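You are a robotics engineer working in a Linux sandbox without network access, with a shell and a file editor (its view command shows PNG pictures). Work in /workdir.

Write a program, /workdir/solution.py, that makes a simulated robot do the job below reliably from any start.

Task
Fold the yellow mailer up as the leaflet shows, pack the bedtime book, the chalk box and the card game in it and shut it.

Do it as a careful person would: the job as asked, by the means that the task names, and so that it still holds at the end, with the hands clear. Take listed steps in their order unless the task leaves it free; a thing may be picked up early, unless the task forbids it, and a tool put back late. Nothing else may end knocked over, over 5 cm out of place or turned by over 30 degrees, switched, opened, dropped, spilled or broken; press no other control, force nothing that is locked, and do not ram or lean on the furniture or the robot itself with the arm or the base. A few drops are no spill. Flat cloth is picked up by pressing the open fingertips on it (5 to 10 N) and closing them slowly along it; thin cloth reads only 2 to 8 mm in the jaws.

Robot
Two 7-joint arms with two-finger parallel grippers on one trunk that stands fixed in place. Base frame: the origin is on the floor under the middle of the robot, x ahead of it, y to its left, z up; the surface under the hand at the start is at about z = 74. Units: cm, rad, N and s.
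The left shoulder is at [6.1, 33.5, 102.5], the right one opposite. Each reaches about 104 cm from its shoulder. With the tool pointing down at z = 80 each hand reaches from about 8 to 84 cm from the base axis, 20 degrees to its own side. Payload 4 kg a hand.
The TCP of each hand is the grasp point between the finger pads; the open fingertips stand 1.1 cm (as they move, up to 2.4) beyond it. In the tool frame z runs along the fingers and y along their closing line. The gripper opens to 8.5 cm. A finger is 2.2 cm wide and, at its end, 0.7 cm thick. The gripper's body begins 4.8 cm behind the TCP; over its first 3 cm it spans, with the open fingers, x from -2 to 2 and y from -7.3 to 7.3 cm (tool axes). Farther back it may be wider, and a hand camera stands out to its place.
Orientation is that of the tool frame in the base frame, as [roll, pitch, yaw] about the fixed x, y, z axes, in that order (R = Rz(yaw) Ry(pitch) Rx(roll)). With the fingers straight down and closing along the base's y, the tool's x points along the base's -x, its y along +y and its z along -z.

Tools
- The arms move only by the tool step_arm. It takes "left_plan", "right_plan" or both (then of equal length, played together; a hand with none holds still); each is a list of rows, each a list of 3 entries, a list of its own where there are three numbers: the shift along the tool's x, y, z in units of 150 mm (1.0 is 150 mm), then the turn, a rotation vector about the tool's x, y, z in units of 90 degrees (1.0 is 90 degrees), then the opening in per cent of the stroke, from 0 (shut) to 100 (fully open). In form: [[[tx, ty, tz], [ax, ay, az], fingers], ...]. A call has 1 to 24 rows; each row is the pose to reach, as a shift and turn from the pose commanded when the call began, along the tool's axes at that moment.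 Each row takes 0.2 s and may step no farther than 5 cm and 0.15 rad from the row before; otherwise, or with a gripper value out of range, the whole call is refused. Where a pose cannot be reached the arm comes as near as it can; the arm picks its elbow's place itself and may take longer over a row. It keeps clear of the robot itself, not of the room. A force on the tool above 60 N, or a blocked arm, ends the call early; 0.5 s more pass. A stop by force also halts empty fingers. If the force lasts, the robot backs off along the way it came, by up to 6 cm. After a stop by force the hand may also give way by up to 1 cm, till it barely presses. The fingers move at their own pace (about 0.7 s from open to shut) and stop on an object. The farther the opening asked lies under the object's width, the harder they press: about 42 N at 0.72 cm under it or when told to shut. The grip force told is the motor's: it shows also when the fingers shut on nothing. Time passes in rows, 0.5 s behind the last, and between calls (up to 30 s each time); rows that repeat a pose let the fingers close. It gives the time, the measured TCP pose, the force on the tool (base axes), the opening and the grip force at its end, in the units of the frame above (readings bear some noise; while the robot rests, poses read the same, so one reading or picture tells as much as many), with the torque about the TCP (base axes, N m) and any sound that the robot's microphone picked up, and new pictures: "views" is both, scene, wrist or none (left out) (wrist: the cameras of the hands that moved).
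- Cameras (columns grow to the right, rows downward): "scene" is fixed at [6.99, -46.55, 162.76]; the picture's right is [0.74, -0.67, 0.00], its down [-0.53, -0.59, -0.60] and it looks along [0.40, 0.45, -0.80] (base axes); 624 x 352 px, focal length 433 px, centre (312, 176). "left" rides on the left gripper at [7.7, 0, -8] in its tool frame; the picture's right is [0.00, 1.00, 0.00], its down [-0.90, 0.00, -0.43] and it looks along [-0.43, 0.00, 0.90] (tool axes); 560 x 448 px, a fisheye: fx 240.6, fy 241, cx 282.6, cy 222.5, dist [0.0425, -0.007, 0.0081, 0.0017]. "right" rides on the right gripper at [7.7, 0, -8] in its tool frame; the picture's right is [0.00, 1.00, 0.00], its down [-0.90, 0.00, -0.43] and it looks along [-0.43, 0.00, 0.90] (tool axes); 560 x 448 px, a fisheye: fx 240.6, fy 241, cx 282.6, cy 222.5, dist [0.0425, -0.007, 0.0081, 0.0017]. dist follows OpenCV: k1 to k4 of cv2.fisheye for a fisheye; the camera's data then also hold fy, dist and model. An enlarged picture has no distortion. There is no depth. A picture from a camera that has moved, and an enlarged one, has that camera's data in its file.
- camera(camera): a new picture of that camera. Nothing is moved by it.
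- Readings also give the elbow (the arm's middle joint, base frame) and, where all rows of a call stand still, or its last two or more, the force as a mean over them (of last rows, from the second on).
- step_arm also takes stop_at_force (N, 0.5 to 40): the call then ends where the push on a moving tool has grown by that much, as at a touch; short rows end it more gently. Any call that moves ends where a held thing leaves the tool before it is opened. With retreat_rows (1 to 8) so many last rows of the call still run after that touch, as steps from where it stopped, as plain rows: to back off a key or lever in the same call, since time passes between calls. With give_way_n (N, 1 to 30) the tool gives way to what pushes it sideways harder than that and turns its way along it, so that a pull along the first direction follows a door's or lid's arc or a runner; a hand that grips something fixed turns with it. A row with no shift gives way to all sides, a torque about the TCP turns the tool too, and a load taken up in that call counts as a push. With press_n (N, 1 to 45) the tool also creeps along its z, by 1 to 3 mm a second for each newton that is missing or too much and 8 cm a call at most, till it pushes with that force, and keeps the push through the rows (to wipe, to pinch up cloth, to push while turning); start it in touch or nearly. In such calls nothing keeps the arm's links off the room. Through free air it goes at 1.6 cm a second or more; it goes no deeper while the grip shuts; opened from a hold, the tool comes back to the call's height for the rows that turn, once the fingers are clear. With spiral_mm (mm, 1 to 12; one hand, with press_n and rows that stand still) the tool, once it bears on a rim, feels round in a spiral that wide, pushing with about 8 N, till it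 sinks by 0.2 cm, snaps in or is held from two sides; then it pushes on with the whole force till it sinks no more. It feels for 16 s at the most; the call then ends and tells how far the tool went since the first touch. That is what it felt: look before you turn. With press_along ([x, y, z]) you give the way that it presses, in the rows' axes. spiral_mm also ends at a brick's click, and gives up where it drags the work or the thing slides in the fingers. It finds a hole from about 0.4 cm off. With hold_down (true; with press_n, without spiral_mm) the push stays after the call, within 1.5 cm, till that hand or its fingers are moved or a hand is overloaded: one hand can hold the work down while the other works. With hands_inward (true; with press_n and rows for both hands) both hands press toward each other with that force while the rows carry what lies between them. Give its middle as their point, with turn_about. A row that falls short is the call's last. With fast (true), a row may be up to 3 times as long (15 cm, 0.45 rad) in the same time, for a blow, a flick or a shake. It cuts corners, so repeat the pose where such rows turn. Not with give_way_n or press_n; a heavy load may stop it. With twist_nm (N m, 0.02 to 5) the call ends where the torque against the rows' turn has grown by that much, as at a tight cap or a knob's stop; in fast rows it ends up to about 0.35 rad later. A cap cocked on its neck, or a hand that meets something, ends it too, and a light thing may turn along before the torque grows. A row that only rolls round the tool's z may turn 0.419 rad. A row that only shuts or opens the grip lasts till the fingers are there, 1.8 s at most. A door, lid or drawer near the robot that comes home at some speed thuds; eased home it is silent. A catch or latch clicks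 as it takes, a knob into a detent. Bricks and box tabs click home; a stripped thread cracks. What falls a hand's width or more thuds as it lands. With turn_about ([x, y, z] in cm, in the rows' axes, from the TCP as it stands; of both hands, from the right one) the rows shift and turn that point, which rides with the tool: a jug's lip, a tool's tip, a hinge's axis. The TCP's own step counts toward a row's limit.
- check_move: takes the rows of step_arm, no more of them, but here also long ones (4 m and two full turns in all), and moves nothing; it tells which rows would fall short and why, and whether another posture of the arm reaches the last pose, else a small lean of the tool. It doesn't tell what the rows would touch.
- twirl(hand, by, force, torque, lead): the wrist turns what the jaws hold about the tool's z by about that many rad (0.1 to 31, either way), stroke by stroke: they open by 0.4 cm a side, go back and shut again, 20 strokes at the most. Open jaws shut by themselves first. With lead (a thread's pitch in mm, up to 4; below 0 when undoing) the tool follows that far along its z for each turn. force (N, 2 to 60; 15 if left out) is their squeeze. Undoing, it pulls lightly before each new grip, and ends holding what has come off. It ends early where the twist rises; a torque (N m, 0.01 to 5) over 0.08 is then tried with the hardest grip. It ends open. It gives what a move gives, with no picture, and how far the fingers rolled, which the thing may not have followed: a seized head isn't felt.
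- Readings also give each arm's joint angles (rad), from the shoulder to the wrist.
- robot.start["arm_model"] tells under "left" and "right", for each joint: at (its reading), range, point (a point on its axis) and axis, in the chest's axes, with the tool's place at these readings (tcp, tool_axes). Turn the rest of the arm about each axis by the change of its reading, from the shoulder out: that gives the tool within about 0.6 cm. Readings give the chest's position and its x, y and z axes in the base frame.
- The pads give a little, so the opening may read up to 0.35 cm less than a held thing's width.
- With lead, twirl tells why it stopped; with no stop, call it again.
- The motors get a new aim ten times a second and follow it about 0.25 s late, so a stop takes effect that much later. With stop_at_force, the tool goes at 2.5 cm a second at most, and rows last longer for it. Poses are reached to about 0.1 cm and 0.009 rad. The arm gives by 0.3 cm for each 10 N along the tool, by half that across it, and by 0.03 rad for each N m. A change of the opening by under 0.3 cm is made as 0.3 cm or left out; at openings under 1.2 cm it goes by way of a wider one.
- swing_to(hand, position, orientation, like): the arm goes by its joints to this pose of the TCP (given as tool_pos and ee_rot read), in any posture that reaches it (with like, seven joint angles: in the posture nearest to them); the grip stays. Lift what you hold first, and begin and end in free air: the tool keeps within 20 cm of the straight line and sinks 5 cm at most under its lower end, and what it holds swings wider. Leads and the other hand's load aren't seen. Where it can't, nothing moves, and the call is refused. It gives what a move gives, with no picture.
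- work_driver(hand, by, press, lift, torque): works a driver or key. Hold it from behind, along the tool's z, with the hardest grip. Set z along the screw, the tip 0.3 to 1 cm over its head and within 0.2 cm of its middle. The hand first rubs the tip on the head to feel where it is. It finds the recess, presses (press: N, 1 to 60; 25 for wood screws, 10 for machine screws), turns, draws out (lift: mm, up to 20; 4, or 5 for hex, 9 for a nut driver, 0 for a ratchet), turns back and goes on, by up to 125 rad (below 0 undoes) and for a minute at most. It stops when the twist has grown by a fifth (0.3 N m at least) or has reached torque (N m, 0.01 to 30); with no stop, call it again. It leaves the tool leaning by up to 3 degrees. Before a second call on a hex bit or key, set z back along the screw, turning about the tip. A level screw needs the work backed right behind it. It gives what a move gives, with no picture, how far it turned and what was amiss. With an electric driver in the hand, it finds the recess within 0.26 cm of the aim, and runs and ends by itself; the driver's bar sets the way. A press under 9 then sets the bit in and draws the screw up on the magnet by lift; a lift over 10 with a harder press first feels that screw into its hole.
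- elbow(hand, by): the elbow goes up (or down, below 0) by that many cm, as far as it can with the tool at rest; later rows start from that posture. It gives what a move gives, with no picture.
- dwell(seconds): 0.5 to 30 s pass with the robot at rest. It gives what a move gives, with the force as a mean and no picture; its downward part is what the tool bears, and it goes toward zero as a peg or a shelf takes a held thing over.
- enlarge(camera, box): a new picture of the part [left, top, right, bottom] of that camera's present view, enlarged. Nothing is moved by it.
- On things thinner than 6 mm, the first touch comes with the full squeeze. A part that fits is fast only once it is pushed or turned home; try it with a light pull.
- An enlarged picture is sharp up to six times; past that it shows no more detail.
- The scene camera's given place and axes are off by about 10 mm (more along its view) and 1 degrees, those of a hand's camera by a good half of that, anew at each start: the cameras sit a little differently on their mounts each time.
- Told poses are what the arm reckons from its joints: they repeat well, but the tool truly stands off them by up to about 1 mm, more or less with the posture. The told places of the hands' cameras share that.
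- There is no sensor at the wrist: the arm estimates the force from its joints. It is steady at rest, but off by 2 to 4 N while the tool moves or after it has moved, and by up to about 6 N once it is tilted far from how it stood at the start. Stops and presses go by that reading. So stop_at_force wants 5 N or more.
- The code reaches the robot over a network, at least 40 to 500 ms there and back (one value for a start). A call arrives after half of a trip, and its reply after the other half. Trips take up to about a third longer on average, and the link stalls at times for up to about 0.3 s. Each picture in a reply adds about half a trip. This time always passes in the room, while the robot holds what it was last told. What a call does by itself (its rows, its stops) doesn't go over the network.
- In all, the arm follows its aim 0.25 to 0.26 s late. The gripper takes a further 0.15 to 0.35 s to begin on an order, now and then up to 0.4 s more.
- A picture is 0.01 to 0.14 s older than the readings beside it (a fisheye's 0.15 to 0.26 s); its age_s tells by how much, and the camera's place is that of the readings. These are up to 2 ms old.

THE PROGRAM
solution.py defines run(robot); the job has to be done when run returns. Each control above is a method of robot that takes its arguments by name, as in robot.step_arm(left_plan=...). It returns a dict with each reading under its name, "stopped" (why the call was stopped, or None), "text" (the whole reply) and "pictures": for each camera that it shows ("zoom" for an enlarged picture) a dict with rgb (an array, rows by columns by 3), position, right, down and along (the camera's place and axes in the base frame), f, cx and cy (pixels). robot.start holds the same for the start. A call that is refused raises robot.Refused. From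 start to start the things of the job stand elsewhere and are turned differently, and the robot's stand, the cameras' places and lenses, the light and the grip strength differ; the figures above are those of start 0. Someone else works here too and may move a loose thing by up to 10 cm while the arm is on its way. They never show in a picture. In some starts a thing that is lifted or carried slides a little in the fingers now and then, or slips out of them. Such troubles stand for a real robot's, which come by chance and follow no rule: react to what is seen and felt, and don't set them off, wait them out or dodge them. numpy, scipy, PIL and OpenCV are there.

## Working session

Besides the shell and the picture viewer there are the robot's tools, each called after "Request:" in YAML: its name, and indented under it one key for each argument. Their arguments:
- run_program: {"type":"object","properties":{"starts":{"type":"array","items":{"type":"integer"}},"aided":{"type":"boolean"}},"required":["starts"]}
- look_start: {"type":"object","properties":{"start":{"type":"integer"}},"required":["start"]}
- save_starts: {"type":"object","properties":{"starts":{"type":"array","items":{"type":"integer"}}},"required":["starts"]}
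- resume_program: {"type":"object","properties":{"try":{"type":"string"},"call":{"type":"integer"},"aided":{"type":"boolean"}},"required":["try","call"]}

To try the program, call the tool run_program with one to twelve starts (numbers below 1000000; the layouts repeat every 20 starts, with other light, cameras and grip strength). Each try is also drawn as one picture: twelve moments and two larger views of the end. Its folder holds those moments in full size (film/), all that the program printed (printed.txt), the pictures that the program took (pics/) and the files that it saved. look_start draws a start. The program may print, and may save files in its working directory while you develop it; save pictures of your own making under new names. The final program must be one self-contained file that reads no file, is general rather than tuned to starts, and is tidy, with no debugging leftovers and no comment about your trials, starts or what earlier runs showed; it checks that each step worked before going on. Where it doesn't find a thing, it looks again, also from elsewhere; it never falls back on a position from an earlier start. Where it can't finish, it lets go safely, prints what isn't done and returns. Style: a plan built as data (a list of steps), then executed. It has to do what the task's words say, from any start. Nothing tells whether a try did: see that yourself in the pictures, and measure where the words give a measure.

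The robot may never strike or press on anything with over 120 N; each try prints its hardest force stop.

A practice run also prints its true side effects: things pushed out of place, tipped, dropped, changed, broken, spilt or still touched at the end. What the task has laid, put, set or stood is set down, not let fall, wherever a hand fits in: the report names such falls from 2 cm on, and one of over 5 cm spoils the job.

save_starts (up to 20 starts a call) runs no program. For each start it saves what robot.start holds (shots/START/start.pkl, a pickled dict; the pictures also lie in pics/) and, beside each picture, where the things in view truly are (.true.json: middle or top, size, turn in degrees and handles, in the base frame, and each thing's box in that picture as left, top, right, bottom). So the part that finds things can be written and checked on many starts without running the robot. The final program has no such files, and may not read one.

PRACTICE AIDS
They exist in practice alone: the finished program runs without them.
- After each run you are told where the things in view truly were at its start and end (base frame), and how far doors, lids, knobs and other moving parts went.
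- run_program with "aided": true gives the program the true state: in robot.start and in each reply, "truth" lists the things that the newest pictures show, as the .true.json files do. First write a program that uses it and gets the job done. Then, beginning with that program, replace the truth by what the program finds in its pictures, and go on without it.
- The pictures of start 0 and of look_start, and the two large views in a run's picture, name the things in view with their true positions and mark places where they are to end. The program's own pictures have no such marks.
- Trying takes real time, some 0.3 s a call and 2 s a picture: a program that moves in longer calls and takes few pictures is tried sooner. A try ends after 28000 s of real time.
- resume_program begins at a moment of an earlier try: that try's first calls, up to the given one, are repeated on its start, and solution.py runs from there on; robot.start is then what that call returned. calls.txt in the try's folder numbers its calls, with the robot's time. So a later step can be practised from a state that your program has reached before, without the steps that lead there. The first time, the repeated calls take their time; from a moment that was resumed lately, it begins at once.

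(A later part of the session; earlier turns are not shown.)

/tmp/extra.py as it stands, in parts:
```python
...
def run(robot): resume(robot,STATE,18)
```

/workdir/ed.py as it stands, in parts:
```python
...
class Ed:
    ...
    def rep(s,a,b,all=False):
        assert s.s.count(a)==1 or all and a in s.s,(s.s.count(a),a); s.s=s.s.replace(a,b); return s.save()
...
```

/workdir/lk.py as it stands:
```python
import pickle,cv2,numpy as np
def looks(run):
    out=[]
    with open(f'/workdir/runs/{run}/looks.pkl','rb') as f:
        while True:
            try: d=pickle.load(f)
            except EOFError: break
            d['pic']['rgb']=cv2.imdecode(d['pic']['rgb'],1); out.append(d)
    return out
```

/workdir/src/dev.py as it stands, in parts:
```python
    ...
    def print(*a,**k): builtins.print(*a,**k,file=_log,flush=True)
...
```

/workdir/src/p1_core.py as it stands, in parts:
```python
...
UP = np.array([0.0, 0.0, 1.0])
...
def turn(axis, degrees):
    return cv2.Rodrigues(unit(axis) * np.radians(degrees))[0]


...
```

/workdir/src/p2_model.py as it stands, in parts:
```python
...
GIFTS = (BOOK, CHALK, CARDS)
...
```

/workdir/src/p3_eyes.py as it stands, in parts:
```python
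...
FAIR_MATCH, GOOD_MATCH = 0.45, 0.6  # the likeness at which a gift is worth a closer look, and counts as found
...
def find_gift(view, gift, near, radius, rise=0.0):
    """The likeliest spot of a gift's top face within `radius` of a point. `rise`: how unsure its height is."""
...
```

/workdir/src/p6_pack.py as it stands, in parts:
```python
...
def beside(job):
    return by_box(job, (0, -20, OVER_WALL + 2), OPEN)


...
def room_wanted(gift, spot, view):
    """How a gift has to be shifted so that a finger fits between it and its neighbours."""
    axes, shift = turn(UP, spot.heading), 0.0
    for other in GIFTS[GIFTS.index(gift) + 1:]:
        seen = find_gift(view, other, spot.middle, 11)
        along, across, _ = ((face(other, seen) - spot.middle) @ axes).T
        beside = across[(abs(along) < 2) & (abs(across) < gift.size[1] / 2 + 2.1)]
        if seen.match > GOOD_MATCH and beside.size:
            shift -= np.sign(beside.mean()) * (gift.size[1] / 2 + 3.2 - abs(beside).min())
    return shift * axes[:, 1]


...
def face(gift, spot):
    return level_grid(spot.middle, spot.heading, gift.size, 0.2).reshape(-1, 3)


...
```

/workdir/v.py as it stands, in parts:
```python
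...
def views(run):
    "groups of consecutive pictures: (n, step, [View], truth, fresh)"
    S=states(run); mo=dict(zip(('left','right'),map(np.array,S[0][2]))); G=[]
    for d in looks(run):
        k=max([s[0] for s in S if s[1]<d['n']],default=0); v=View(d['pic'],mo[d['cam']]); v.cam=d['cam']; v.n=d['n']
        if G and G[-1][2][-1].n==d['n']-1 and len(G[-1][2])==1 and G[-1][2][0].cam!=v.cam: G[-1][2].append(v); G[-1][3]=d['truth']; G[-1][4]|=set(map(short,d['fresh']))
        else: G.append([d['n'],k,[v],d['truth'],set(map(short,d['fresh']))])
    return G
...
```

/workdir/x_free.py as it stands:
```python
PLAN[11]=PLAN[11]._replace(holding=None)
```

```bash
cd /workdir && cat src/p4*.py src/p5*.py
```

```text
# ---------------------------------------------------------------- hands and eyes together

SET_TIME = 6.0  # seconds for which a fold is held; card keeps about 0.6 of a held fold
SHOULDER, ARM_REACH, HAND_LENGTH = vec(6.1, 33.5, 102.5), 71.0, 33.0


def backed_off(way, distance, step=4.0):
    return way._replace(pos=way.pos - distance * way.rot[:, 2], step=step)


def shifted(way, shift, step=4.0):
    return way._replace(pos=way.pos + shift, step=step)


def downward(side, point, heading, gap, step=4.0):
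    """The fingers down at a point, with the camera toward `heading`, leaning as far as the arm's reach needs."""
    inward = SHOULDER * (1, side, 1) - point - HAND_LENGTH * UP
    lean = max(np.linalg.norm(inward) - ARM_REACH, 0) / HAND_LENGTH
    rot = tool_axes(UP + lean * unit(inward), vec(cos(heading), sin(heading), 0))
    return tip_way(point + abs(rot[2, 1]) * gap / 2 * UP, rot, gap, step)


class Job:
    """The robot, what it knows of the mailer, and the small moves that the steps are made of."""

    def __init__(self, robot):
        self.robot, self.arms = robot, Arms(robot)
        self.mounts = {side: np.zeros(6) for side in HANDS}
        self.posts = {}  # where each hand last went to watch from
        self.box = None  # the mailer as last seen
        self.work_place = None
        self.folds, self.pending = {}, {}  # the planned folds: those made, and those under way
        self.holding = None  # the grip that steadies the mailer, and its side
        self.attempt = 0

    def axes(self, wrist, camera):
        return tool_axes(self.box.along(*wrist), self.box.along(*camera))

    def tip(self, place, rot, gap, step=4.0):
        return tip_way(self.box.at(*place), rot, gap, step)

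    def parked(self, side):
        """Beside and above the mailer, out of every flap's way, with the camera on it."""
        return self.tip((-2, 23 * side, 27), self.axes((0, side * 1.1, 1), (0, -side, 0)), OPEN)

    def post(self, paths):
        """Send hands along these paths, to watch from their ends."""
        self.arms.together(paths)
        for side in paths:
            self.arms.resync(side)
            self.posts[side] = self.arms.aim[side].pos

    def overlook(self, x):
        """Post each hand high over its half of the table, with its elbow out."""
        ways = {side: tip_way(vec(x, 2 + 21 * side, TABLE + 30), tool_axes(UP, vec(-1, 0, 0)), OPEN) for side in HANDS}
        for side, way in ways.items():
            with suppress(self.robot.Refused):
                self.arms.swing(side, way)
        self.post({side: [way] for side, way in ways.items()})

    def park(self, side, *before):
        self.post({side: [*before, self.parked(side)]})

    def watching(self):
        return [side for side, post in self.posts.items() if np.linalg.norm(self.arms.aim[side].pos - post) < 1]

    def view(self, side):
        return View(self.robot.camera(camera=HANDS[side])["pictures"][HANDS[side]], self.mounts[side])

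    def look(self, sides=()):
        """See the mailer anew, from these hands or those that watch. Returns the views, by side."""
        views = {side: self.view(side) for side in sides or self.watching()}
        self.box = track(Mailer(self.box.origin, self.box.yaw, self.folds), self.pending, list(views.values()))
        return views

    def has_moved(self, sides=()):
        """Whether the mailer lies elsewhere than it was last seen."""
        before = self.box
        self.look(sides)
        if np.linalg.norm(self.box.origin - before.origin) < 0.8 and abs(self.box.yaw - before.yaw) < 3:
            self.box = before
        return self.box is not before

    def approach(self, paths):
        """Bring hands up to the mailer, and make sure that it is still there."""
        self.arms.together(paths)
        if self.has_moved():
            raise Failed("the mailer has moved")

    def pinch(self, side):
        self.arms.jaws(side, 0)
        if not 0.12 < self.arms.gap(side) < 0.8:
            raise Failed(f"the {HANDS[side]} jaws have not got the card")

    def hold(self, holding):
        """Steady the mailer with this grip and hand, or with none."""
        if holding != self.holding and self.holding:
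            grip, side = self.holding
            self.let_go(side, 1.6 if grip is by_tuck else 3.5)
            self.holding = None
            self.look()
        if holding != self.holding:
            grip, side = holding
            grip(self, side)
            self.holding = holding
            self.look()

    def let_go(self, side, gap):
        self.arms.jaws(side, gap)
        self.park(side, backed_off(self.arms.aim[side], 9, 2.5))

    def clear_hands(self):
        """Take both hands out of whatever they were doing, the steadying one last."""
        holder = self.holding and self.holding[1]
        self.holding = None
        for side in sorted(set(HANDS) - set(self.watching()), key=lambda side: side == holder):
            opened = self.arms.aim[side]._replace(gap=min(self.arms.gap(side) + 2, OPEN))
            away = backed_off(opened, 12, 2.0)
            self.arms.move({side: [opened]})
            self.arms.move({side: [away] if away.pos[2] < TABLE + 36 else []})

    def recover(self):
        """Clear the hands and find the mailer again, from above if it doesn't show from beside."""
        self.clear_hands()
        if self.work_place is not None:
            try:
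                self.post({side: [self.parked(side)] for side in HANDS})
                self.look()
            except Failed:
                self.overlook(44)
                if not self.folds:
                    self.box = find_blank([self.view(side) for side in HANDS])
                self.look()

    def pin(self, side, u, v, gap, lean):
        """Pin the blank to the table with both fingertips."""
        rot = self.axes((0, side * sin(lean), cos(lean)), (0, -side, 0))
        touch = CARD + 1.1 * sin(lean)
        near = self.tip((u, v, touch + 1), rot, gap, 2.0)
        return [backed_off(near, 8), near, self.tip((u, v, touch - 1.6), rot, gap, 0.6)]

    def unpin(self, side):
        up = shifted(self.arms.aim[side], 2.3 * UP, 1.0)
        return [up, backed_off(up, 8, 3.0)]

    def lift_edge(self, side, crease, length, camera):
        """Raise a flap that lies flat: the back of a finger bears on its edge and takes it along.

        A first, low lift leaves the edge off the table, so that the second gets a deeper hold."""
        rot = tool_axes(crease.toward(90), self.box.along(*camera))

        def nail(angle, radius, height, step):
            return tip_way(crease.at(angle, radius) + 0.75 * crease.out + (height - CARD / 2) * UP, rot, 0, step)

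        clear = length + 1.2
        for bearing, top in ((length - 1.4, 32), (length - 0.9, 56)):
            self.arms.go(side, nail(0, clear + 1, 6, 4.0), nail(0, clear, 0.8, 2.0), nail(0, clear, -0.3, 0.5),
                         nail(0, bearing, -0.3, 0.4))
            self.arms.go(side, *[nail(angle, bearing, -0.3, 0.4) for angle in np.linspace(6, top, 6)])
            self.arms.wait(SET_TIME / 2)
            self.arms.go(side, nail(0.6 * top, length, -0.3, 1.5), nail(0.3 * top, clear + 1, 0, 1.5))


def behind(crease, angle, length, overlap, rot, step=1.5):
    """Shut fingers, turned as given, against the outer face of a flap, `overlap` in from its far edge."""
    wrist = -rot[:, 2]
    slope = max(angle, np.degrees(np.arctan2(wrist @ crease.up, wrist @ crease.out)))
    normal = crease.toward(slope - 90)
    corners = vec((1.1, 0.75, 0), (0.8, 1.3, -0.5))
    stand_off = max(corners[:, :2] @ abs(normal @ rot)[:2] - corners[:, 2] * (normal @ rot)[2]) + CARD / 2
    return tip_way(crease.at(angle, length) - overlap * crease.toward(slope) + stand_off * normal, rot, 0.0, step)


def by_front(job, side):
    """Grip the front wall from above."""
    around = job.tip((-6.15, 3.5 * side, 4.9), job.axes((0, side * sin(40), cos(40)), (0, -side, 0)), 5.0, 1.5)
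    job.approach({side: [shifted(around, 6 * UP)]})
    job.arms.go(side, around)
    job.pinch(side)


def by_wall(job, side):
    """Bear down on a side wall."""
    on_top = job.tip((-1, 8.6 * side, 8.1), job.axes((0, side * sin(30), cos(30)), (0, -side, 0)), 0, 0.5)
    job.approach({side: [backed_off(on_top, 4)]})
    job.arms.go(side, shifted(on_top, UP, 1.5), on_top)
    job.arms.bear_down(side, 18)


def on_tuck(box, side, gap, step=2.0):
    """The jaws round the end of the tuck flap."""
    crease, angle, outward = box.crease("tuck"), box.angles["tuck"], box.along(0, side, 0)
    rot = tool_axes(outward + 0.55 * crease.toward(angle), -side * crease.toward(angle))
    return tip_way(crease.at(angle, 3.5) + 5.4 * outward, rot, gap, step)


def by_tuck(job, side):
    """Grip the tuck flap and bear down on the standing lid with it."""
    around = on_tuck(job.box, side, 3.0)
    job.approach({side: [backed_off(around, 10)]})
    job.arms.go(side, around)
    job.pinch(side)
    job.arms.go(side, shifted(job.arms.aim[side], -0.4 * UP, 0.2))


# ---------------------------------------------------------------- folding

def survey(job):
    """Find the blank from three poses of each hand, and with it how the cameras truly sit."""
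    def views_from(way):
        job.post({side: [way(side)] for side in HANDS})
        return [job.view(side) for side in HANDS]

    job.mounts = {side: np.zeros(6) for side in HANDS}
    job.overlook((48, 40, 56)[job.attempt % 3])
    views = [job.view(side) for side in HANDS]
    guess = find_blank(views)
    job.box = Mailer(guess.origin, 0)
    views += views_from(lambda side: job.tip((2, 13 * side, 25), job.axes((0, 0.2 * side, 1), (-1, 0, 0)), OPEN))
    views += views_from(job.parked)
    box = fit_rim(guess, views, (), list(job.mounts.values()))
    if min(agreement(box, views[first:first + 2]) for first in (0, 2, 4)) < WELL_SEEN:
        raise Failed("the views of the blank do not agree")
    edge, things = table_limits(views[:4], box)
    y = np.clip(things + 32, 16, 28)  # room for the fingers beyond the side wall, within the right arm's reach
    job.box, job.work_place = box, vec(np.clip(edge + 19, 43, 52 - (y - 16) / 3), y, TABLE)


def square(job):
    """Slide the blank square to the work place, with the shut fingers in two opposite corners of its outline."""
    def cornered(side, share, clear, height, step):
        at = Mailer(box.origin + share * (goal.origin - box.origin), box.yaw + share * (goal.yaw - box.yaw))
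        corner = at.at(np.copysign(7.0 + clear, side * box.yaw), side * (16.25 + clear), height)
        return downward(side, corner, at.yaw - 90 * side, 0, step)

    def both(*stages):
        return {side: [cornered(side, *stage) for stage in stages] for side in HANDS}

    for _ in range(4):
        box, goal = job.box, Mailer(job.work_place, job.box.yaw - np.clip(job.box.yaw, -75, 75))
        if abs(box.yaw) < 3 and np.linalg.norm(box.origin - goal.origin) < 1.2:
            return
        job.arms.together(both((0, 1.5, 10, 4.0)))
        if job.has_moved(HANDS):
            continue
        job.arms.together(both((0, 1.5, 1, 3.0), (0, 1.5, -0.15, 0.4), (0, 0.2, -0.15, 0.5)))
        job.arms.together(both(*[(share, 0.2, -0.15, 1.5) for share in np.linspace(0, 1, 20)]))
        job.box = goal
        job.post({side: [*ways, job.parked(side)] for side, ways in both((1, 1, 0.3, 0.5), (1, 1, 10, 4.0)).items()})
        job.look()
    raise Failed("the blank does not follow the fingers")


def raise_front(job, fold=165):
    arms, box = job.arms, job.box
    crease = box.crease("front").moved(box.along(0, -3.5, 0))
    rot = tool_axes(crease.toward(82), box.along(0, 1, 0))

    def pushing(angle):
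        length, lap = np.interp(angle, (40, 70), (6.9, 7.25)), np.interp(angle, (90, 150), (1.7, 2.2))
        return behind(crease, angle, length, lap, rot)

    start = max(16, box.angles["front"] - 20)
    beside = shifted(pushing(start), 1.6 * crease.out, 1.5)
    if box.angles["front"] < 25:
        job.approach({LEFT: job.pin(LEFT, 3, 1, 5.0, 45)})
        job.lift_edge(RIGHT, crease, 7.25, (0, 1, 0))
        arms.go(LEFT, job.unpin(LEFT)[0], *job.pin(LEFT, 7, 3, 5.0, 45)[1:])
    else:
        job.approach({LEFT: job.pin(LEFT, 7, 3, 5.0, 45)})
        arms.go(RIGHT, shifted(beside, 2 * crease.out + 9 * UP), shifted(beside, 2 * crease.out, 2.0))
    arms.go(RIGHT, beside, pushing(start)._replace(step=0.6), *map(pushing, np.linspace(start + 8, fold, 16)))
    arms.wait(SET_TIME + 3)
    job.park(RIGHT, *map(pushing, np.linspace(fold, 75, 9)), backed_off(pushing(75), 8))
    job.park(LEFT, *job.unpin(LEFT))


def raise_back(job, fold=160):
    """Raise the back wall, and the lid with it, by its right ear."""
    arms, box = job.arms, job.box
    start, ear = box.angles["back"], box.angles["right back ear"]

    def on_ear(wall, ear, gap=0.0, step=2.0):
        rise = box.crease("back").toward(wall)
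        crease = box.folded({"back": wall}).crease("right back ear")
        return tip_way(crease.at(ear, 2.8) + 3.8 * rise, tool_axes(crease.toward(ear) + 0.38 * rise, rise), gap, step)

    if start < 25:
        start, crease = 0, box.folded({"back": 0}).crease("right back ear").moved(box.along(3.6, 0, 0))
        job.approach({LEFT: job.pin(LEFT, 7, 3, 5.0, 45)})
        job.lift_edge(RIGHT, crease, 5.63, (1, 0, 0))
        beside = tip_way(crease.at(10, 6.5), tool_axes(crease.toward(82), box.along(1, 0, 0)), 3.5, 1.5, crease.out)
        arms.go(RIGHT, shifted(arms.aim[RIGHT], 3 * UP)._replace(gap=3.5))
        arms.go(RIGHT, shifted(beside, 4 * UP, 1.5), beside, on_ear(0, 55, 3.5, 1.0))
        job.pinch(RIGHT)
        arms.go(LEFT, *job.unpin(LEFT), *job.pin(LEFT, 0, 17.5, OPEN, 50))
    else:
        job.approach({LEFT: job.pin(LEFT, 0, 17.5, OPEN, 50)})
        arms.go(RIGHT, backed_off(on_ear(start, ear, 4.0), 9), on_ear(start, ear, 4.0))
        job.pinch(RIGHT)
    path = [on_ear(wall, np.interp(wall, (0, 20, 90, 125, 160), (55, 42, 0, -12, -54)))
            for wall in np.linspace(7, fold, 23) if wall > start]
    arms.go(RIGHT, *path, shifted(path[-1], box.crease("back").toward(255), 0.3))
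    arms.wait(SET_TIME + 3)
    arms.go(RIGHT, *path[:-11:-1])
    job.let_go(RIGHT, 3.5)
    job.park(LEFT, *job.unpin(LEFT))


def fold_ear(job, side, wall, fold=156):
    name = f"{HANDS[side]} {wall} ear"
    crease = job.box.folded({"front": 90, "back": 88}).crease(name).moved(2.5 * UP)

    def pushing(angle):
        steep = 1.3 if wall == "front" else np.interp(angle, (20, 100), (0.6, 0.75))
        rot = tool_axes(crease.toward(np.interp(angle, (20, 100), (0, 24))) + steep * UP, UP)
        return behind(crease, angle, 5.63, 1.4, rot)

    start = min(-40, job.folds[name] - 15)
    first = shifted(pushing(start), -crease.up, 2.5)
    job.arms.go(side, backed_off(first, 9), first)
    job.arms.go(side, *map(pushing, np.linspace(start, fold, 17)))
    job.arms.wait(SET_TIME)
    job.park(side, *map(pushing, np.linspace(fold, 60, 8)), backed_off(pushing(60), 10))


def stand_back(job, side):
    """Set the back wall and the lid upright by a wing, and bend that wing out of the side wall's way."""
    def on_wing(box, angle, gap, step):
        rise = box.crease("lid").toward(box.angles["lid"])
        crease = box.crease(f"{HANDS[side]} wing")
        rot = tool_axes(crease.toward(angle) + 0.8 * rise, rise)
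        return tip_way(crease.at(angle, 3.0) + 6.0 * rise, rot, gap, step)

    around, upright = on_wing(job.box, -5, 6.0, 2.5), job.box.folded({"back": 91, "lid": 0})
    job.arms.go(side, backed_off(around, 8), around)
    job.arms.go(side, on_wing(upright, -28, 2.0, 0.5))
    job.pinch(side)
    job.arms.wait(SET_TIME / 2)
    job.arms.go(side, on_wing(upright, -10, 0, 0.5))
    job.let_go(side, 5.0)


def roll_side(job, side):
    """Raise a side wall and roll its inner half over the ears."""
    arms, box, hand = job.arms, job.box, HANDS[side]
    root = box.crease(f"{hand} outer").moved(box.along(-0.5, 0, 0))

    def ridge(outer, inner):
        return root._replace(point=root.at(outer, 7.29) + 0.7 * root.toward((outer + inner) / 2))

    def lifting(outer, inner):
        lean, roll = np.interp(outer, (20, 80), (42, 0)), np.interp(outer, (20, 70), (70, 0))
        rot = job.axes((-0.27, side * sin(lean), cos(lean)), (-cos(roll), -side * sin(roll), 0))
        return behind(ridge(outer, inner), inner, 7.1, 2.6, rot)

    def rolling(outer, inner, backing, step=0.8):
        touch = ridge(outer, inner).at(inner, 4.0, CARD / 2)
        gap = backing - (touch - root.point) @ root.out
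        return tip_way(touch, job.axes((-0.27, 0, 1), (-1, 0, 0)), gap, step, -root.out)

    start = min(box.angles[f"{hand} outer"] - 15, 60)
    rising = [lifting(outer, 25 + 1.5 * outer) for outer in range(20, 71, 10) if outer > start]
    if start < 15:  # the other hand tips the mailer a little, so that the fingers get under the wall
        level, under = arms.aim[-side]._replace(step=0.3), lifting(16, 16)
        pivot, tilt = box.at(0, -9.83 * side, 0), turn(box.along(side, 0, 0), 9)
        arms.together({-side: [level._replace(pos=pivot + tilt @ (level.pos - pivot), rot=tilt @ level.rot)],
                       side: [shifted(under, 3 * root.out + 10 * UP)]})
        arms.go(side, shifted(under, 3 * root.out, 3.0), under, lifting(18, 30), lifting(20, 45))
        arms.go(-side, level)
    else:
        arms.go(side, shifted(rising[0], 4 * root.out + 10 * UP), shifted(rising[0], 4 * root.out, 3.0))
    arms.go(side, *rising)
    arms.go(side, rolling(80, 145, 2.5, 1.0), rolling(90, 160, 2.5, 1.0),
            *[rolling(92, inner, np.interp(inner, (205, 230), (2.2, 0.3))) for inner in range(170, 231, 10)])


def fold_side(job, side):
    """Roll a side wall in, squeeze its halves together and press it down till its tabs click home."""
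    arms, clicks = job.arms, job.arms.clicks

    def astride(gap, height, step=0.6):
        place = (-0.5, side * (10.0 - max(gap, 1.0) / 2), height)
        return job.tip(place, job.axes((-0.27, 0, 1), (-1, 0, 0)), gap, step)

    if job.box.angles[f"{HANDS[side]} outer"] < 80:
        roll_side(job, side)
    else:
        arms.go(side, *[astride(5.0, height, 3.0)._replace(gap=7.0) for height in (13, 4.2)])
    arms.go(side, astride(3.2, 4.2), astride(3.4, 1.5))
    arms.go(side, *[astride(*pair) for pair in np.repeat(((2.6, 1.5), (2.0, 1.7), (1.4, 1.9), (0.3, 2.1)), 3, 0)])
    for _ in range(4):
        if arms.gap(side) > 1.3:
            arms.wait(SET_TIME / 2)
    if arms.gap(side) > 1.3:
        raise Failed("the inner wall does not come up to the outer one")
    arms.go(side, astride(0.3, 0.7, 0.2))
    arms.wait(SET_TIME / 2)
    arms.jaws(side, 2.5)
    arms.go(side, astride(0, 10, 2.0)._replace(gap=2.5), astride(0, 10))
    arms.go(side, astride(0, 8.3), astride(0, 7.2, 0.3))
    arms.bear_down(side, 23)
    job.park(side, astride(0, 12, 2.0))
    if arms.clicks - clicks < 2 and not job.attempt:
        raise Failed("the tabs have not clicked")
```

```bash
cd /workdir && cat src/p7*.py src/p8*.py src/dev.py
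```

```text
# ---------------------------------------------------------------- shutting

def bend_tuck(job, fold=132):
    arms, box = job.arms, job.box

    def bending(start, end, count):
        return [on_tuck(box.folded({"back": 90, "lid": lid, "tuck": tuck}), RIGHT, 0)
                for lid, tuck in np.linspace(start, end, count)]

    around = on_tuck(box, RIGHT, 5.0)
    arms.go(RIGHT, backed_off(around, 10), around)
    job.pinch(RIGHT)
    arms.go(RIGHT, *bending((box.angles["lid"], box.angles["tuck"]), (-25, fold), 16))
    arms.wait(SET_TIME)
    arms.go(RIGHT, *bending((-25, fold), (-2, 76), 8))
    job.let_go(RIGHT, 1.6)


def fold_wing(job, side, fold=162):
    """Sweep a wing round with one finger, and squeeze it to the lid with the other behind that."""
    rise = job.box.crease("lid").toward(job.box.angles["lid"])
    crease = job.box.crease(f"{HANDS[side]} wing").moved(6.0 * rise)
    rot = tool_axes(crease.out + 0.3 * rise, rise)

    def pushing(angle, step=1.5):
        pad = behind(crease, angle, 6.3, 1.5, rot).pos + rot[:, 2] * tip_reach(0)
        return tip_way(pad, rot, 6.5, step, crease.up)

    def squeezing(angle):
        pad = crease.at(angle, 4.8, CARD / 2) + 0.3 * crease.out
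        gap = (pad - crease.point) @ crease.up + CARD / 2 + np.interp(angle, (100, 135), (1.5, 0))
        return tip_way(pad, rot, gap, 1.5, crease.up)

    job.arms.go(side, backed_off(pushing(-35), 8), pushing(-35, 2.5))
    job.arms.go(side, *map(pushing, np.linspace(-35, 85, 11)), *map(squeezing, np.linspace(100, fold, 10)))
    job.arms.wait(SET_TIME + 2)
    job.park(side, *map(squeezing, np.linspace(fold, 80, 10)), backed_off(squeezing(80), 8, 3.0))


def shut(job, fold=118):
    """Lower the lid with a finger on it and one on the tuck flap, steer the flap in, and press the lid home.

    The right hand stands behind the mailer meanwhile, so that it doesn't slide away."""
    arms, box = job.arms, job.box
    lid, tuck = box.angles["lid"], box.angles["tuck"]
    pressing, backing = job.axes((0, 0.7, 1), (0, -1, 0)), job.axes((0.42, -0.9, 1), (1, 0, 0))

    def claw(lid, tuck, step=0.6, clear=0.0):
        crease = box.folded({"back": 90, "lid": lid}).crease("tuck")
        on_lid, on_flap = crease.at(0, -4.3, CARD / 2), crease.at(tuck, 4.3, CARD / 2)
        lean = max(-12, lid + tuck / 2 - 90)
        away = box.along(-sin(lean), 0, cos(lean))
        rot = tool_axes(away + box.along(0, 0.7, 0), box.along(0, -1, 0))
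        pad = on_flap + (0.63 + clear) * away + box.along(0, -0.9, 0)
        return tip_way(pad, rot, np.linalg.norm(on_lid - on_flap), step, box.along(-1, 0, 0))

    def clawing(start, end, count, step=0.6):
        return [claw(*pair, step) for pair in np.linspace(start, end, count)]

    above = claw(lid, tuck, 4.0, 3.0)
    job.approach({LEFT: [shifted(above, box.along(0, 18, 2)), above]})
    arms.go(LEFT, claw(lid, tuck, 1.0), *clawing((lid, tuck + 2), (42, tuck + 2), 10, 1.0))
    arms.go(RIGHT, job.tip((9, -14, 14), backing, 0), job.tip((9, 1, 12), backing, 0),
            job.tip((9, 1, 4), backing, 0, 2.5), job.tip((7.35, 1, 4), backing, 0, 0.5))
    arms.go(LEFT, *clawing((42, tuck + 2), (46, fold), 10))
    arms.go(LEFT, *clawing((46, fold), (63, fold - 4), 6))
    arms.go(LEFT, *clawing((63, fold - 4), (68, 70), 6), *clawing((68, 70), (90, 5), 9), stop_at_force=25)
    arms.wait(SET_TIME / 2)
    arms.go(LEFT, shifted(arms.aim[LEFT], 3 * UP, 1.0))
    arms.go(LEFT, job.tip((-4.3, -0.9, 11), pressing, 0))
    arms.go(LEFT, job.tip((-4.3, -0.9, 7.3), pressing, 0, 0.4), stop_at_force=30)
    arms.wait(SET_TIME / 2)
    along_front = job.tip((-6.8, 20, 10), job.axes((0, 1.4, 1), (0, -1, 0)), OPEN)  # shows what sticks out
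    job.post({LEFT: [job.tip((-4.3, -0.9, 11), pressing, 0, 0.6), job.tip((-4.3, 8, 16), pressing, 0), along_front]})
    job.park(RIGHT, job.tip((9.35, 1, 4), backing, 0, 1.0), job.tip((9.35, 1, 18), backing, 0))


# ---------------------------------------------------------------- the plan

# A step: what it is for, what to call, how the mailer is steadied, the folds that it leaves,
# and the least angles that have to be seen afterwards.
Step = namedtuple("Step", "aim action args holding folds least", defaults=((), None, {}, {}))
TRIES = 5


def wall_step(wall, action, angle, ears):
    folds = {wall: angle, f"left {wall} ear": ears, f"right {wall} ear": ears}
    return Step(f"raise the {wall} wall", action, (), None, folds, {wall: 78})


def ear_step(side, wall):
    name = f"{HANDS[side]} {wall} ear"
    return Step(f"fold in the {name}", fold_ear, (side, wall), (by_front, -side), {name: 87}, {name: 68})


def side_step(side):
    hand = HANDS[side]
    folds = {f"{hand} inner": 95, f"{hand} top": 85, f"{hand} outer": 89.7,
             f"{hand} front ear": 90, f"{hand} back ear": 90, "front": 90, "back": 89.3}
    return Step(f"fold and lock the {hand} wall", fold_side, (side,), (by_front, -side), folds, {f"{hand} inner": 90})


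def wing_step(side):
    name = f"{HANDS[side]} wing"
    return Step(f"fold in the {name}", fold_wing, (side,), (by_tuck, -side), {name: 95}, {name: 88})


PLAN = [
    Step("find the blank", survey),
    Step("lay the blank square", square),
    wall_step("front", raise_front, 91, -34),
    wall_step("back", raise_back, 88, -15),
    *[ear_step(side, wall) for side in (LEFT, RIGHT) for wall in ("back", "front")],
    Step("set the lid upright", stand_back, (RIGHT,), (by_front, LEFT), {"back": 88, "right wing": -10}, {"back": 83}),
    side_step(RIGHT),
    side_step(LEFT),
    Step("bring the mailer within both hands' reach", slide, (BOTH_REACH,), (by_front, RIGHT)),
    *[Step(f"pack the {gift.name}", pack, (gift,)) for gift in GIFTS],
    Step("fold the tuck flap", bend_tuck, (), (by_front, LEFT), {"tuck": 75, "lid": -3}, {"tuck": 60}),
    wing_step(LEFT),
    wing_step(RIGHT),
    Step("shut the lid", shut, (), None, {"lid": 91, "tuck": 88}, {"lid": 86, "tuck": 80}),
]


def check(job, step):
    """See that the mailer has the shape that it should, and that the step's folds have kept."""
    views = job.look()
    for name, least in step.least.items():
        hidden = name.endswith(("ear", "wing"))
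        angle = flap_angle(job.box, views[step.args[0]], name) if hidden else job.box.angles[name]
        if angle < least:
            raise Failed(f"the {name} crease stands at {angle:.0f} degrees")


def carry_out(job, step):
    """Do a step, anew from clear hands if it goes wrong. Returns whether it is done."""
    job.pending = step.folds
    for job.attempt in range(TRIES):
        try:
            if job.attempt:
                job.recover()
            job.hold(step.holding)
            step.action(job, *step.args)
            check(job, step)
        except (Failed, job.robot.Refused) as trouble:
            print(f"{step.aim}: {trouble}")
        else:
            job.folds.update(step.folds)
            return True
    return False


def run(robot):
    job = Job(robot)
    for number, step in enumerate(PLAN):
        if not carry_out(job, step):
            job.clear_hands()
            print("Not done: " + "; ".join(left.aim for left in PLAN[number:]) + ".")
            return
    print("The mailer is folded, packed and shut.")


# ---------------------------------------------------------------- DEV
import builtins,sys,pickle
np.set_printoptions(precision=1,suppress=True,linewidth=200)
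if 'LOCAL' not in globals():
    _log=open('log.txt','w')
    def print(*a,**k): builtins.print(*a,**k,file=_log,flush=True)
def _short(n): return n.replace('yellow mailer ','').replace('lid wing','wing').replace('wall top','top').replace(' wall','').replace(' flap','')
def _ab(k): return ''.join(w[0] for w in k.split())
_T={}; _fresh=set()
def truth_update(r):
    for x in r.get('truth') or []: _T[x['name']]=x; _fresh.add(_short(x['name']))
    return {x['name']:x for x in r.get('truth') or []}
def truth_box():
    m=_T['yellow mailer']
    return Mailer((*m['centre'][:2],74.0),(m['yaw']+90+90)%180-90,{_short(k):x['now'] for k,x in _T.items() if 'now' in x and k.startswith('yellow')})
def box_text(b):
    return '(%.1f %.1f %.1f) '%(*b.origin[:2],b.yaw)+' '.join('%s=%d'%(_ab(k),round(v)) for k,v in b.angles.items() if abs(v)>1.5)
_prev={}
class Spy:
    def __init__(s,r): s.r=r; s.n=0; s.start=r.start; s.Refused=r.Refused; truth_update(r.start)
    def __getattr__(s,name):
        def call(**k):
            r=getattr(s.r,name)(**k); s.n+=1
            if name!='camera': _fresh.clear()
            t=truth_update(r)
            if name=='camera' and 'LOCAL' not in globals():
                p=dict(r['pictures'][k['camera']]); p['rgb']=cv2.imencode('.png',p['rgb'])[1]
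                pickle.dump(dict(n=s.n,cam=k['camera'],pic=p,truth=dict(_T),fresh=list(t)),open('looks.pkl','ab'))
            if name!='camera':
                f=sys._getframe(1)
                while f.f_code.co_name in('play','move','go','together','jaws','wait','post','park','approach','pinch'): f=f.f_back
                now={_ab(_short(k)):x['now'] for k,x in t.items() if 'now' in x}
                m=_T.get('yellow mailer')
                for w,e in(('back',1),('front',-1)):
                    x=t.get('yellow mailer right %s ear'%w) or t.get('yellow mailer left %s ear'%w)
                    if m and x and w[0] not in now:
                        d=turn(UP,m['yaw']+90).T@x['axis']*(e if 'left' in x['name'] else -e); now[w[0]]=(np.degrees(np.arctan2(d[2],e*d[0]))+30)%360-30
                ch=' '.join('%s=%d'%(k,v) for k,v in now.items() if abs(v-_prev.get(k,0))>1.5)
                _prev.update({k:v for k,v in now.items() if abs(v-_prev.get(k,0))>1.5}); m=t.get('yellow mailer')
                for g in('bedtime book','chalk box','card game','gift tray'):
                    if g in t and np.linalg.norm(np.subtract(t[g]['centre'],_prev.get(g,0)))>.3: _prev[g]=t[g]['centre']; ch+=' %s%s y%d t%d'%(g[:4],t[g]['centre'],t[g]['yaw'],t[g].get('tilt',0))
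                extra=[l for l in r['text'].split('\n') if l and not l.startswith(('left_','right_','chest','clock')) and 'joints allow' not in l]
                print('[%d] %s:%d t%.0f'%(s.n,f.f_code.co_name,f.f_lineno-f.f_code.co_firstlineno,r['clock']),*['%s%s g%.1f e%d'%(h[0].upper(),np.round(r[h+'_force']).astype(int),r[h+'_finger_gap'],r[h+'_elbow'][2]) for h in('left','right') if h+'_plan' in k or name!='step_arm'],
                      '(%.1f %.1f %.1f %d t%d)'%(*m['centre'][:2],m['centre'][2]-74.1,m['yaw']+90,m['tilt']) if m else '',ch,'!%s'%extra if extra else '',s.r.report() if hasattr(s.r,'report') and 'LOCAL' in globals() else '')
            return r
        return call
_look=Job.look
def _dev_look(job,*a):
    if 'LOCAL' in globals(): job.box=truth_box(); return {1:None,-1:None}
    V=_look(job,*a); b=job.box; o=''
    if 'yellow mailer' in _T:
        tb=truth_box(); o='err %s %.1f '%((b.origin-tb.origin)[:2].round(2).tolist(),b.yaw-tb.yaw)+' '.join('%s %d/%d'%(_ab(k),b.angles[k],tb.angles[k]) for k in loose_creases(b,job.pending) if k in _fresh and abs(b.angles[k]-tb.angles[k])>3)
    else: o=' '.join('%s=%d'%(_ab(k),b.angles[k]) for k in loose_creases(b,job.pending))
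    print('LOOK%d (%.1f %.1f %.1f) q%.2f'%(len(V),*b.origin[:2],b.yaw,agreement(b,list(V.values()))),o); return V
Job.look=_dev_look
_flap=flap_angle
def flap_angle(box,view,name):
    a=box.angles[name] if view is None else _flap(box,view,name); print('FLAP',name,a,truth_box().angles[name] if name in _fresh else ''); return a
_find=find_gift
def find_gift(view,gift,*a):
    s=_find(view,gift,*a); x=_T.get(gift.name) if gift.name in _fresh else None
    print('GIFT',gift.name[:4],s and '%.2f %s %.0f'%s,'err %s'%(s.middle-x['centre']-.8*UP) if s and x else x and x['centre']); return s
_resync=Arms.resync
def _dev_resync(a,side):
    aim=a.aim[side]; t=a.measured(side,0); _resync(a,side)
    if np.linalg.norm(t.pos-aim.pos)>.1 or a.aim[side] is not aim: print('SYNC',side,(t.pos-aim.pos).round(2).tolist(),'%.3f'%abs(t.rot-aim.rot).max(),a.aim[side] is not aim)
Arms.resync=_dev_resync
_carry=carry_out
def carry_out(job,step):
    print('STEP',PLAN.index(step),step.aim); 
    if job.box and 'LOCAL' not in globals(): builtins.print(repr((PLAN.index(step),job.robot.n,[m.round(5).tolist() for m in job.mounts.values()],job.box.origin.round(2).tolist(),round(float(job.box.yaw),1),job.work_place.tolist())),file=open('states.txt','a'),flush=True)
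    return _carry(job,step)
_run=run
def run(robot): _run(Spy(robot))
def resume(robot,state,last=99):
    job=Job(Spy(robot)); k,job.robot.n,m,o,yaw,wp=state; job.mounts=dict(zip(HANDS,map(np.array,m))); job.work_place=np.array(wp)
    for s in PLAN[:k]: job.folds.update(s.folds)
    job.box=Mailer(o,yaw,job.folds); job.holding=PLAN[k-1].holding; job.posts={s:job.arms.aim[s].pos for s in HANDS if not(job.holding and job.holding[1]==s)}
    if job.holding: job.arms.aim[job.holding[1]]=job.arms.measured(job.holding[1],0)
    job.look()
    for s in PLAN[k:last+1]:
        if not carry_out(job,s): job.clear_hands(); print('Not done'); break
    return job
```

```bash
cd /workdir && ls runs | tail -5 && ls runs/052* && grep -n "GIFT\|STEP\|pack" runs/052*/log.txt | head -40; cat v.py | head -40
```

```text
051_start14
051_start15
051_start17
051_start8
052_start11
calls.txt
film
film.png
log.txt
looks.pkl
pics
printed.txt
solution.py
states.txt
2:STEP 12 pack the bedtime book
4:GIFT bedt 0.79 [ 62.7 -13.2  76. ] 260 err [ 0.1 -0.1 -0.1]
6:GIFT bedt 0.91 [ 62.7 -13.2  76. ] 259 err [ 0.1 -0.1 -0.1]
8:GIFT bedt 0.86 [ 62.6 -13.3  76. ] 260 err [ 0.  -0.2 -0.1]
9:GIFT chal 0.58 [ 56.4 -13.4  76. ] 79 err [-0.  -0.2 -0.1]
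10:GIFT card 0.40 [ 52.9 -12.   76. ] 79 err [ 5.1 -0.5 -0.1]
14:pack the bedtime book: the jaws have not got the bedtime book
20:GIFT bedt 0.22 [39.4 14.6 79.1] 187 err [-23.2  27.7   3. ]
21:GIFT bedt 0.00 [55.5 11.2 76.4] 168 err [-7.1 24.3  0.3]
24:GIFT bedt 0.82 [ 62.5 -13.1  76. ] 260 err [-0.1 -0.  -0.1]
25:GIFT bedt 0.52 [ 62.4 -13.1  76. ] 80 err [-0.2 -0.  -0.1]
27:GIFT bedt 0.88 [ 62.7 -13.2  76. ] 259 err [ 0.1 -0.1 -0.1]
28:GIFT bedt 0.73 [ 62.6 -13.2  76. ] 259 err [ 0.  -0.1 -0.1]
30:GIFT bedt 0.86 [ 62.7 -13.3  76. ] 260 err [ 0.1 -0.2 -0.1]
31:GIFT bedt 0.79 [ 62.7 -13.1  76.3] 259 err [0.1 0.  0.2]
32:GIFT chal 0.58 [ 56.2 -13.3  76. ] 79 err [-0.  -0.1 -0.1]
33:GIFT card 0.41 [ 53.  -12.1  76. ] 78 err [ 5.2 -0.6 -0.1]
37:pack the bedtime book: the jaws have not got the bedtime book
43:GIFT bedt 0.22 [39.4 13.7 79.3] 189 err [-23.4  26.7   3.2]
44:GIFT bedt 0.00 [55.2 11.2 76.1] 168 err [-7.6 24.2 -0. ]
47:GIFT bedt 0.78 [ 62.8 -13.1  76. ] 260 err [ 0.  -0.1 -0.1]
48:GIFT bedt 0.54 [ 62.8 -13.2  76. ] 260 err [-0.  -0.2 -0.1]
50:GIFT bedt 0.89 [ 62.9 -13.2  76. ] 260 err [ 0.1 -0.2 -0.1]
51:GIFT bedt 0.68 [ 62.8 -13.2  76. ] 80 err [ 0.  -0.2 -0.1]
53:GIFT bedt 0.86 [ 62.9 -13.3  76. ] 260 err [ 0.1 -0.3 -0.1]
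54:GIFT bedt 0.79 [ 62.9 -13.1  76.3] 80 err [ 0.1 -0.1  0.2]
55:GIFT chal 0.57 [ 56.1 -13.4  76. ] 80 err [-0.  -0.3 -0.1]
56:GIFT card 0.41 [ 53.  -12.1  76. ] 79 err [ 5.2 -0.6 -0.1]
61:GIFT bedt 0.84 [48.2 -5.4 79.5] 0 err [ 0. -0. -0.]
62:GIFT bedt 0.59 [48.  -5.4 79.8] 180 err [-0.2 -0.   0.3]
69:GIFT bedt 0.89 [47.9 20.6 75.7] 1 err [ 0.1 -0.  -0.2]
70:GIFT bedt 0.61 [47.8 20.6 76. ] 1 err [ 0.  -0.   0.1]
74:STEP 13 pack the chalk box
76:GIFT chal 0.78 [ 56.3 -13.3  76. ] 80 err [ 0.1 -0.1 -0.1]
78:GIFT chal 0.84 [ 56.3 -13.4  76. ] 80 err [ 0.1 -0.2 -0.1]
80:GIFT chal 0.84 [ 56.2 -13.4  75.9] 80 err [ 0.  -0.2 -0.2]
81:GIFT card 0.58 [ 47.7 -11.5  75.9] 78 err [-0.1 -0.1 -0.2]
86:GIFT chal 0.77 [48.  -5.6 79.8] 180 err [ 0.1  0.  -0.1]
93:GIFT chal 0.75 [48.  20.5 77.5] 180 err [-0.   0.1  0. ]
97:STEP 14 pack the card game
import time,sys,glob,ast
from lk import *
from PIL import Image
exec(''.join(open(f).read() for f in sorted(glob.glob('src/p[1-8]*.py'))))
np.set_printoptions(precision=2,suppress=True,linewidth=200)
def short(n): return n.replace('yellow mailer ','').replace('lid wing','wing').replace('wall top','top').replace(' wall','').replace(' flap','')
def ab(k): return ''.join(w[0] for w in k.split())
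def tbox(T,flat=False):
    m=T['yellow mailer']; b=Mailer((*m['centre'][:2],74.0),(m['yaw']+180)%180-90,{short(k):x['now'] for k,x in T.items() if 'now' in x and k.startswith('yellow')})
    return b
def draw(view,box,scale=1,im=None):
    im=cv2.resize(view.picture['rgb'] if im is None else im,None,fx=scale,fy=scale); px=edge_pixels(box.frames(),view)
    for p in np.split(np.int32(((px+.5)*scale-.5)*16),EDGE_SPLITS): cv2.polylines(im,[p],True,(0,0,255),1,cv2.LINE_AA,4)
    return im
def states(run): return [ast.literal_eval(l) for l in open(f'runs/{run}/states.txt')]
def views(run):
    "groups of consecutive pictures: (n, step, [View], truth, fresh)"
    S=states(run); mo=dict(zip(('left','right'),map(np.array,S[0][2]))); G=[]
    for d in looks(run):
        k=max([s[0] for s in S if s[1]<d['n']],default=0); v=View(d['pic'],mo[d['cam']]); v.cam=d['cam']; v.n=d['n']
        if G and G[-1][2][-1].n==d['n']-1 and len(G[-1][2])==1 and G[-1][2][0].cam!=v.cam: G[-1][2].append(v); G[-1][3]=d['truth']; G[-1][4]|=set(map(short,d['fresh']))
        else: G.append([d['n'],k,[v],d['truth'],set(map(short,d['fresh']))])
    return G
def ymap(v): return np.uint8(np.dstack([v.yellow*120+128]*3))
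def save(T,cols,name='a'):
    T=T+[0*T[0]]*(-len(T)%cols); Image.fromarray(np.vstack([np.hstack(T[i:i+cols]) for i in range(0,len(T),cols)])).save(f'pics/{name}.png')
```

```bash
cd /workdir && cat lk.py | head -20; cat > n1.py <<'EOF'
from v import *
from multiprocessing import Pool
def one(run):
    out=[]
    for n,k,V,T,fresh in views(run):
        if k not in (12,13): continue
        for v in V:
            if v.cam!='right': continue
            gift=GIFTS[k-12]; c=np.array(T[gift.name]['centre'])+.8*UP
            p=np.array(v.picture['position']); h=p[2]-c[2]
            if np.linalg.norm((p-c)[:2])>12 or h>26 or h<11 or c[2]>76.5 or c[1]>5: continue
            for o in GIFTS[k-11:]:
                oc=np.array(T[o.name]['centre'])+.8*UP
                s=find_gift(v,o,c,11)
                out.append((run[4:],v.n,'hi' if h>17 else 'lo',o.name[:4],round(float(s.match),2),round(float(np.linalg.norm(s.middle-oc)),1),round(float(np.linalg.norm(c-oc)),1)))
    return out
runs=[r for r in sorted(x.split('/')[1] for x in glob.glob('runs/04[23]_*')+glob.glob('runs/05[12]_*'))]
with Pool(6) as p: R=sum(p.map(one,runs),[])
for h in('hi','lo'):
    for o in('chal','card'):
        print(h,o,'true near',sorted(r[4] for r in R if r[2]==h and r[3]==o and r[5]<1 and r[6]<10))
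        print(h,o,'false',sorted((r[4],r[6]) for r in R if r[2]==h and r[3]==o and r[5]>=1))
EOF
nproc; time python3 n1.py
```

```text
import pickle,cv2,numpy as np
def looks(run):
    out=[]
    with open(f'/workdir/runs/{run}/looks.pkl','rb') as f:
        while True:
            try: d=pickle.load(f)
            except EOFError: break
            d['pic']['rgb']=cv2.imdecode(d['pic']['rgb'],1); out.append(d)
    return out
2
hi chal true near [0.57, 0.58, 0.6, 0.64, 0.67, 0.68, 0.69, 0.69, 0.73, 0.77, 0.79, 0.79, 0.8, 0.81, 0.81, 0.81, 0.81, 0.81, 0.81, 0.82, 0.82, 0.82, 0.82, 0.83, 0.83, 0.83]
hi chal false []
hi card true near [0.55, 0.58, 0.58, 0.67, 0.69, 0.7, 0.73, 0.75, 0.75, 0.76, 0.76, 0.76, 0.77, 0.78, 0.78, 0.79, 0.79, 0.79, 0.79, 0.8, 0.8, 0.8, 0.8, 0.81]
hi card false [(0.34, 17.6), (0.35, 17.6), (0.35, 17.6), (0.35, 17.6), (0.36, 17.5), (0.36, 17.6), (0.36, 17.6), (0.36, 17.6), (0.37, 17.5), (0.37, 17.6), (0.37, 17.6), (0.37, 17.6), (0.37, 17.7), (0.38, 17.6), (0.38, 17.6), (0.38, 17.6), (0.38, 17.6), (0.41, 14.9), (0.41, 17.6), (0.42, 17.6), (0.43, 17.6), (0.43, 17.6), (0.44, 17.6), (0.44, 17.6), (0.55, 14.9), (0.56, 15.1)]
lo chal true near [0.54, 0.55, 0.57, 0.57, 0.58, 0.58, 0.63, 0.64, 0.64, 0.64, 0.65, 0.66, 0.66, 0.67, 0.67, 0.67, 0.68, 0.69, 0.7, 0.71, 0.71, 0.72, 0.72, 0.73, 0.73, 0.73]
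lo chal false []
lo card true near [0.45, 0.56, 0.57, 0.59, 0.63, 0.65, 0.66, 0.67, 0.67, 0.68, 0.69, 0.7, 0.7, 0.71, 0.71, 0.71, 0.71, 0.71, 0.71, 0.71, 0.72, 0.72, 0.73, 0.73]
lo card false [(0.34, 17.5), (0.34, 17.6), (0.36, 17.6), (0.36, 17.6), (0.37, 17.6), (0.38, 17.6), (0.38, 17.6), (0.39, 17.6), (0.39, 17.6), (0.39, 17.6), (0.39, 17.6), (0.39, 17.6), (0.4, 14.9), (0.4, 17.6), (0.4, 17.6), (0.4, 17.7), (0.41, 14.9), (0.41, 15.1), (0.42, 17.5), (0.43, 17.6), (0.44, 17.6), (0.45, 17.6), (0.47, 17.6), (0.49, 17.6), (0.54, 17.6), (0.54, 17.6)]
real	1m53.872s
user	3m17.012s
sys	0m6.785s
```

```bash
cd /workdir && sed -i 's/if seen.match > GOOD_MATCH and beside.size:/if seen.match > FAIR_MATCH and beside.size:/' src/p6_pack.py && cat > n2.py <<'EOF'
from v import *
from multiprocessing import Pool
def one(run):
    out=[]
    for n,k,V,T,fresh in views(run):
        if k not in (12,13): continue
        for v in V:
            if v.cam!='right': continue
            gift=GIFTS[k-12]; c=np.array(T[gift.name]['centre'])+.8*UP
            p=np.array(v.picture['position']); h=p[2]-c[2]
            if np.linalg.norm((p-c)[:2])>12 or h>17 or h<11 or c[2]>76.5 or c[1]>5: continue
            spot=find_gift(v,gift,c,3,0.5); axes=turn(UP,spot.heading)
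            for o in GIFTS[k-11:]:
                oc=np.array(T[o.name]['centre'])+.8*UP
                s=find_gift(v,o,spot.middle,11)
                along, across, _ = ((face(o, s) - spot.middle) @ axes).T
                gap=abs(across[abs(along)<2]).min(initial=99)-gift.size[1]/2
                e=np.linalg.norm(s.middle-oc)
                if e>1 or gap<2.6: out.append((run,v.n,gift.name[:4],o.name[:4],round(float(s.match),2),'err',round(float(e),1),'gap',round(float(gap),1)))
    return out
runs=[r for r in sorted(x.split('/')[1] for x in glob.glob('runs/04[23]_*')+glob.glob('runs/05[12]_*'))]
with Pool(2) as p: R=sum(p.map(one,runs),[])
for r in R: print(*r)
EOF
time python3 n2.py
```

```text
042_start16 174 bedt card 0.37 err 19.6 gap 96.2
042_start17 175 bedt card 0.39 err 23.2 gap 0.1
042_start18 160 bedt card 0.39 err 23.4 gap 0.2
042_start19 160 bedt card 0.54 err 5.1 gap 6.9
042_start5 164 bedt card 0.37 err 23.4 gap 0.1
042_start7 203 bedt card 0.36 err 23.3 gap 0.1
042_start9 159 bedt card 0.46 err 8.9 gap 96.2
043_start0 162 bedt card 0.44 err 23.5 gap 0.2
043_start1 162 bedt card 0.39 err 23.4 gap 0.2
043_start19 162 bedt card 0.54 err 5.1 gap 6.9
043_start2 162 bedt card 0.39 err 23.2 gap 0.0
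043_start3 162 bedt card 0.36 err 19.7 gap 96.2
043_start4 162 bedt card 0.48 err 5.4 gap 6.8
043_start6 162 bedt card 0.4 err 9.9 gap 96.2
043_start8 162 bedt card 0.4 err 9.5 gap 96.2
043_start8 180 bedt card 0.4 err 9.5 gap 96.2
051_start10 168 bedt card 0.49 err 5.1 gap 7.1
051_start11 168 bedt card 0.34 err 23.4 gap 0.2
051_start12 168 bedt card 0.4 err 23.4 gap 0.2
051_start12 207 chal card 0.44 err 2.0 gap 0.7
051_start14 168 bedt card 0.41 err 23.3 gap 0.0
051_start15 168 bedt card 0.34 err 15.1 gap 96.2
051_start17 168 bedt card 0.38 err 23.4 gap 0.2
051_start8 168 bedt card 0.38 err 9.6 gap 96.2
052_start11 205 bedt chal 0.58 err 0.2 gap 1.0
052_start11 205 bedt card 0.4 err 5.2 gap 4.3
052_start11 222 bedt chal 0.57 err 0.2 gap 1.3
052_start11 222 bedt card 0.41 err 5.2 gap 4.2
052_start11 239 bedt chal 0.57 err 0.3 gap 1.6
052_start11 239 bedt card 0.41 err 5.2 gap 4.4
real	1m39.832s
user	2m53.194s
sys	0m4.822s
```

```bash
cd /workdir && cat ed.py && python3 - <<'EOF'
from ed import Ed
e=Ed('src/p6_pack.py')
e.rep("if seen.match > FAIR_MATCH and beside.size:","if seen.match > 0.85 * GOOD_MATCH and beside.size:  # a finger hides a part of it")
EOF
grep -n "0.85 \* GOOD" src/p6_pack.py; ./rs 041_start11 12 14 x_free.py
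```

```text
import re
class Ed:
    def __init__(s,f): s.f=f; s.s=open(f).read()
    def fn(s,new):
        new=new.strip('\n'); head=re.match(r'(def|class) \w+',new).group(0)
        m0=re.search(r'^'+head+r'\b',s.s,re.M)
        if not m0: s.s=s.s.rstrip('\n')+'\n\n\n'+new+'\n'; return s.save()
        i=m0.start(); m=re.search(r'\n\n\n',s.s[i:]); s.s=s.s[:i]+new+(s.s[i+m.start():] if m else '\n'); return s.save()
    def rm(s,name):
        i=re.search(r'^(def|class) '+name+r'\b',s.s,re.M).start(); m=re.search(r'\n\n\n',s.s[i:]); s.s=s.s[:i]+(s.s[i+m.end():] if m else ''); return s.save()
    def rep(s,a,b,all=False):
        assert s.s.count(a)==1 or all and a in s.s,(s.s.count(a),a); s.s=s.s.replace(a,b); return s.save()
    def save(s): open(s.f,'w').write(s.s); return s
86:        if seen.match > 0.85 * GOOD_MATCH and beside.size:  # a finger hides a part of it
 197
```

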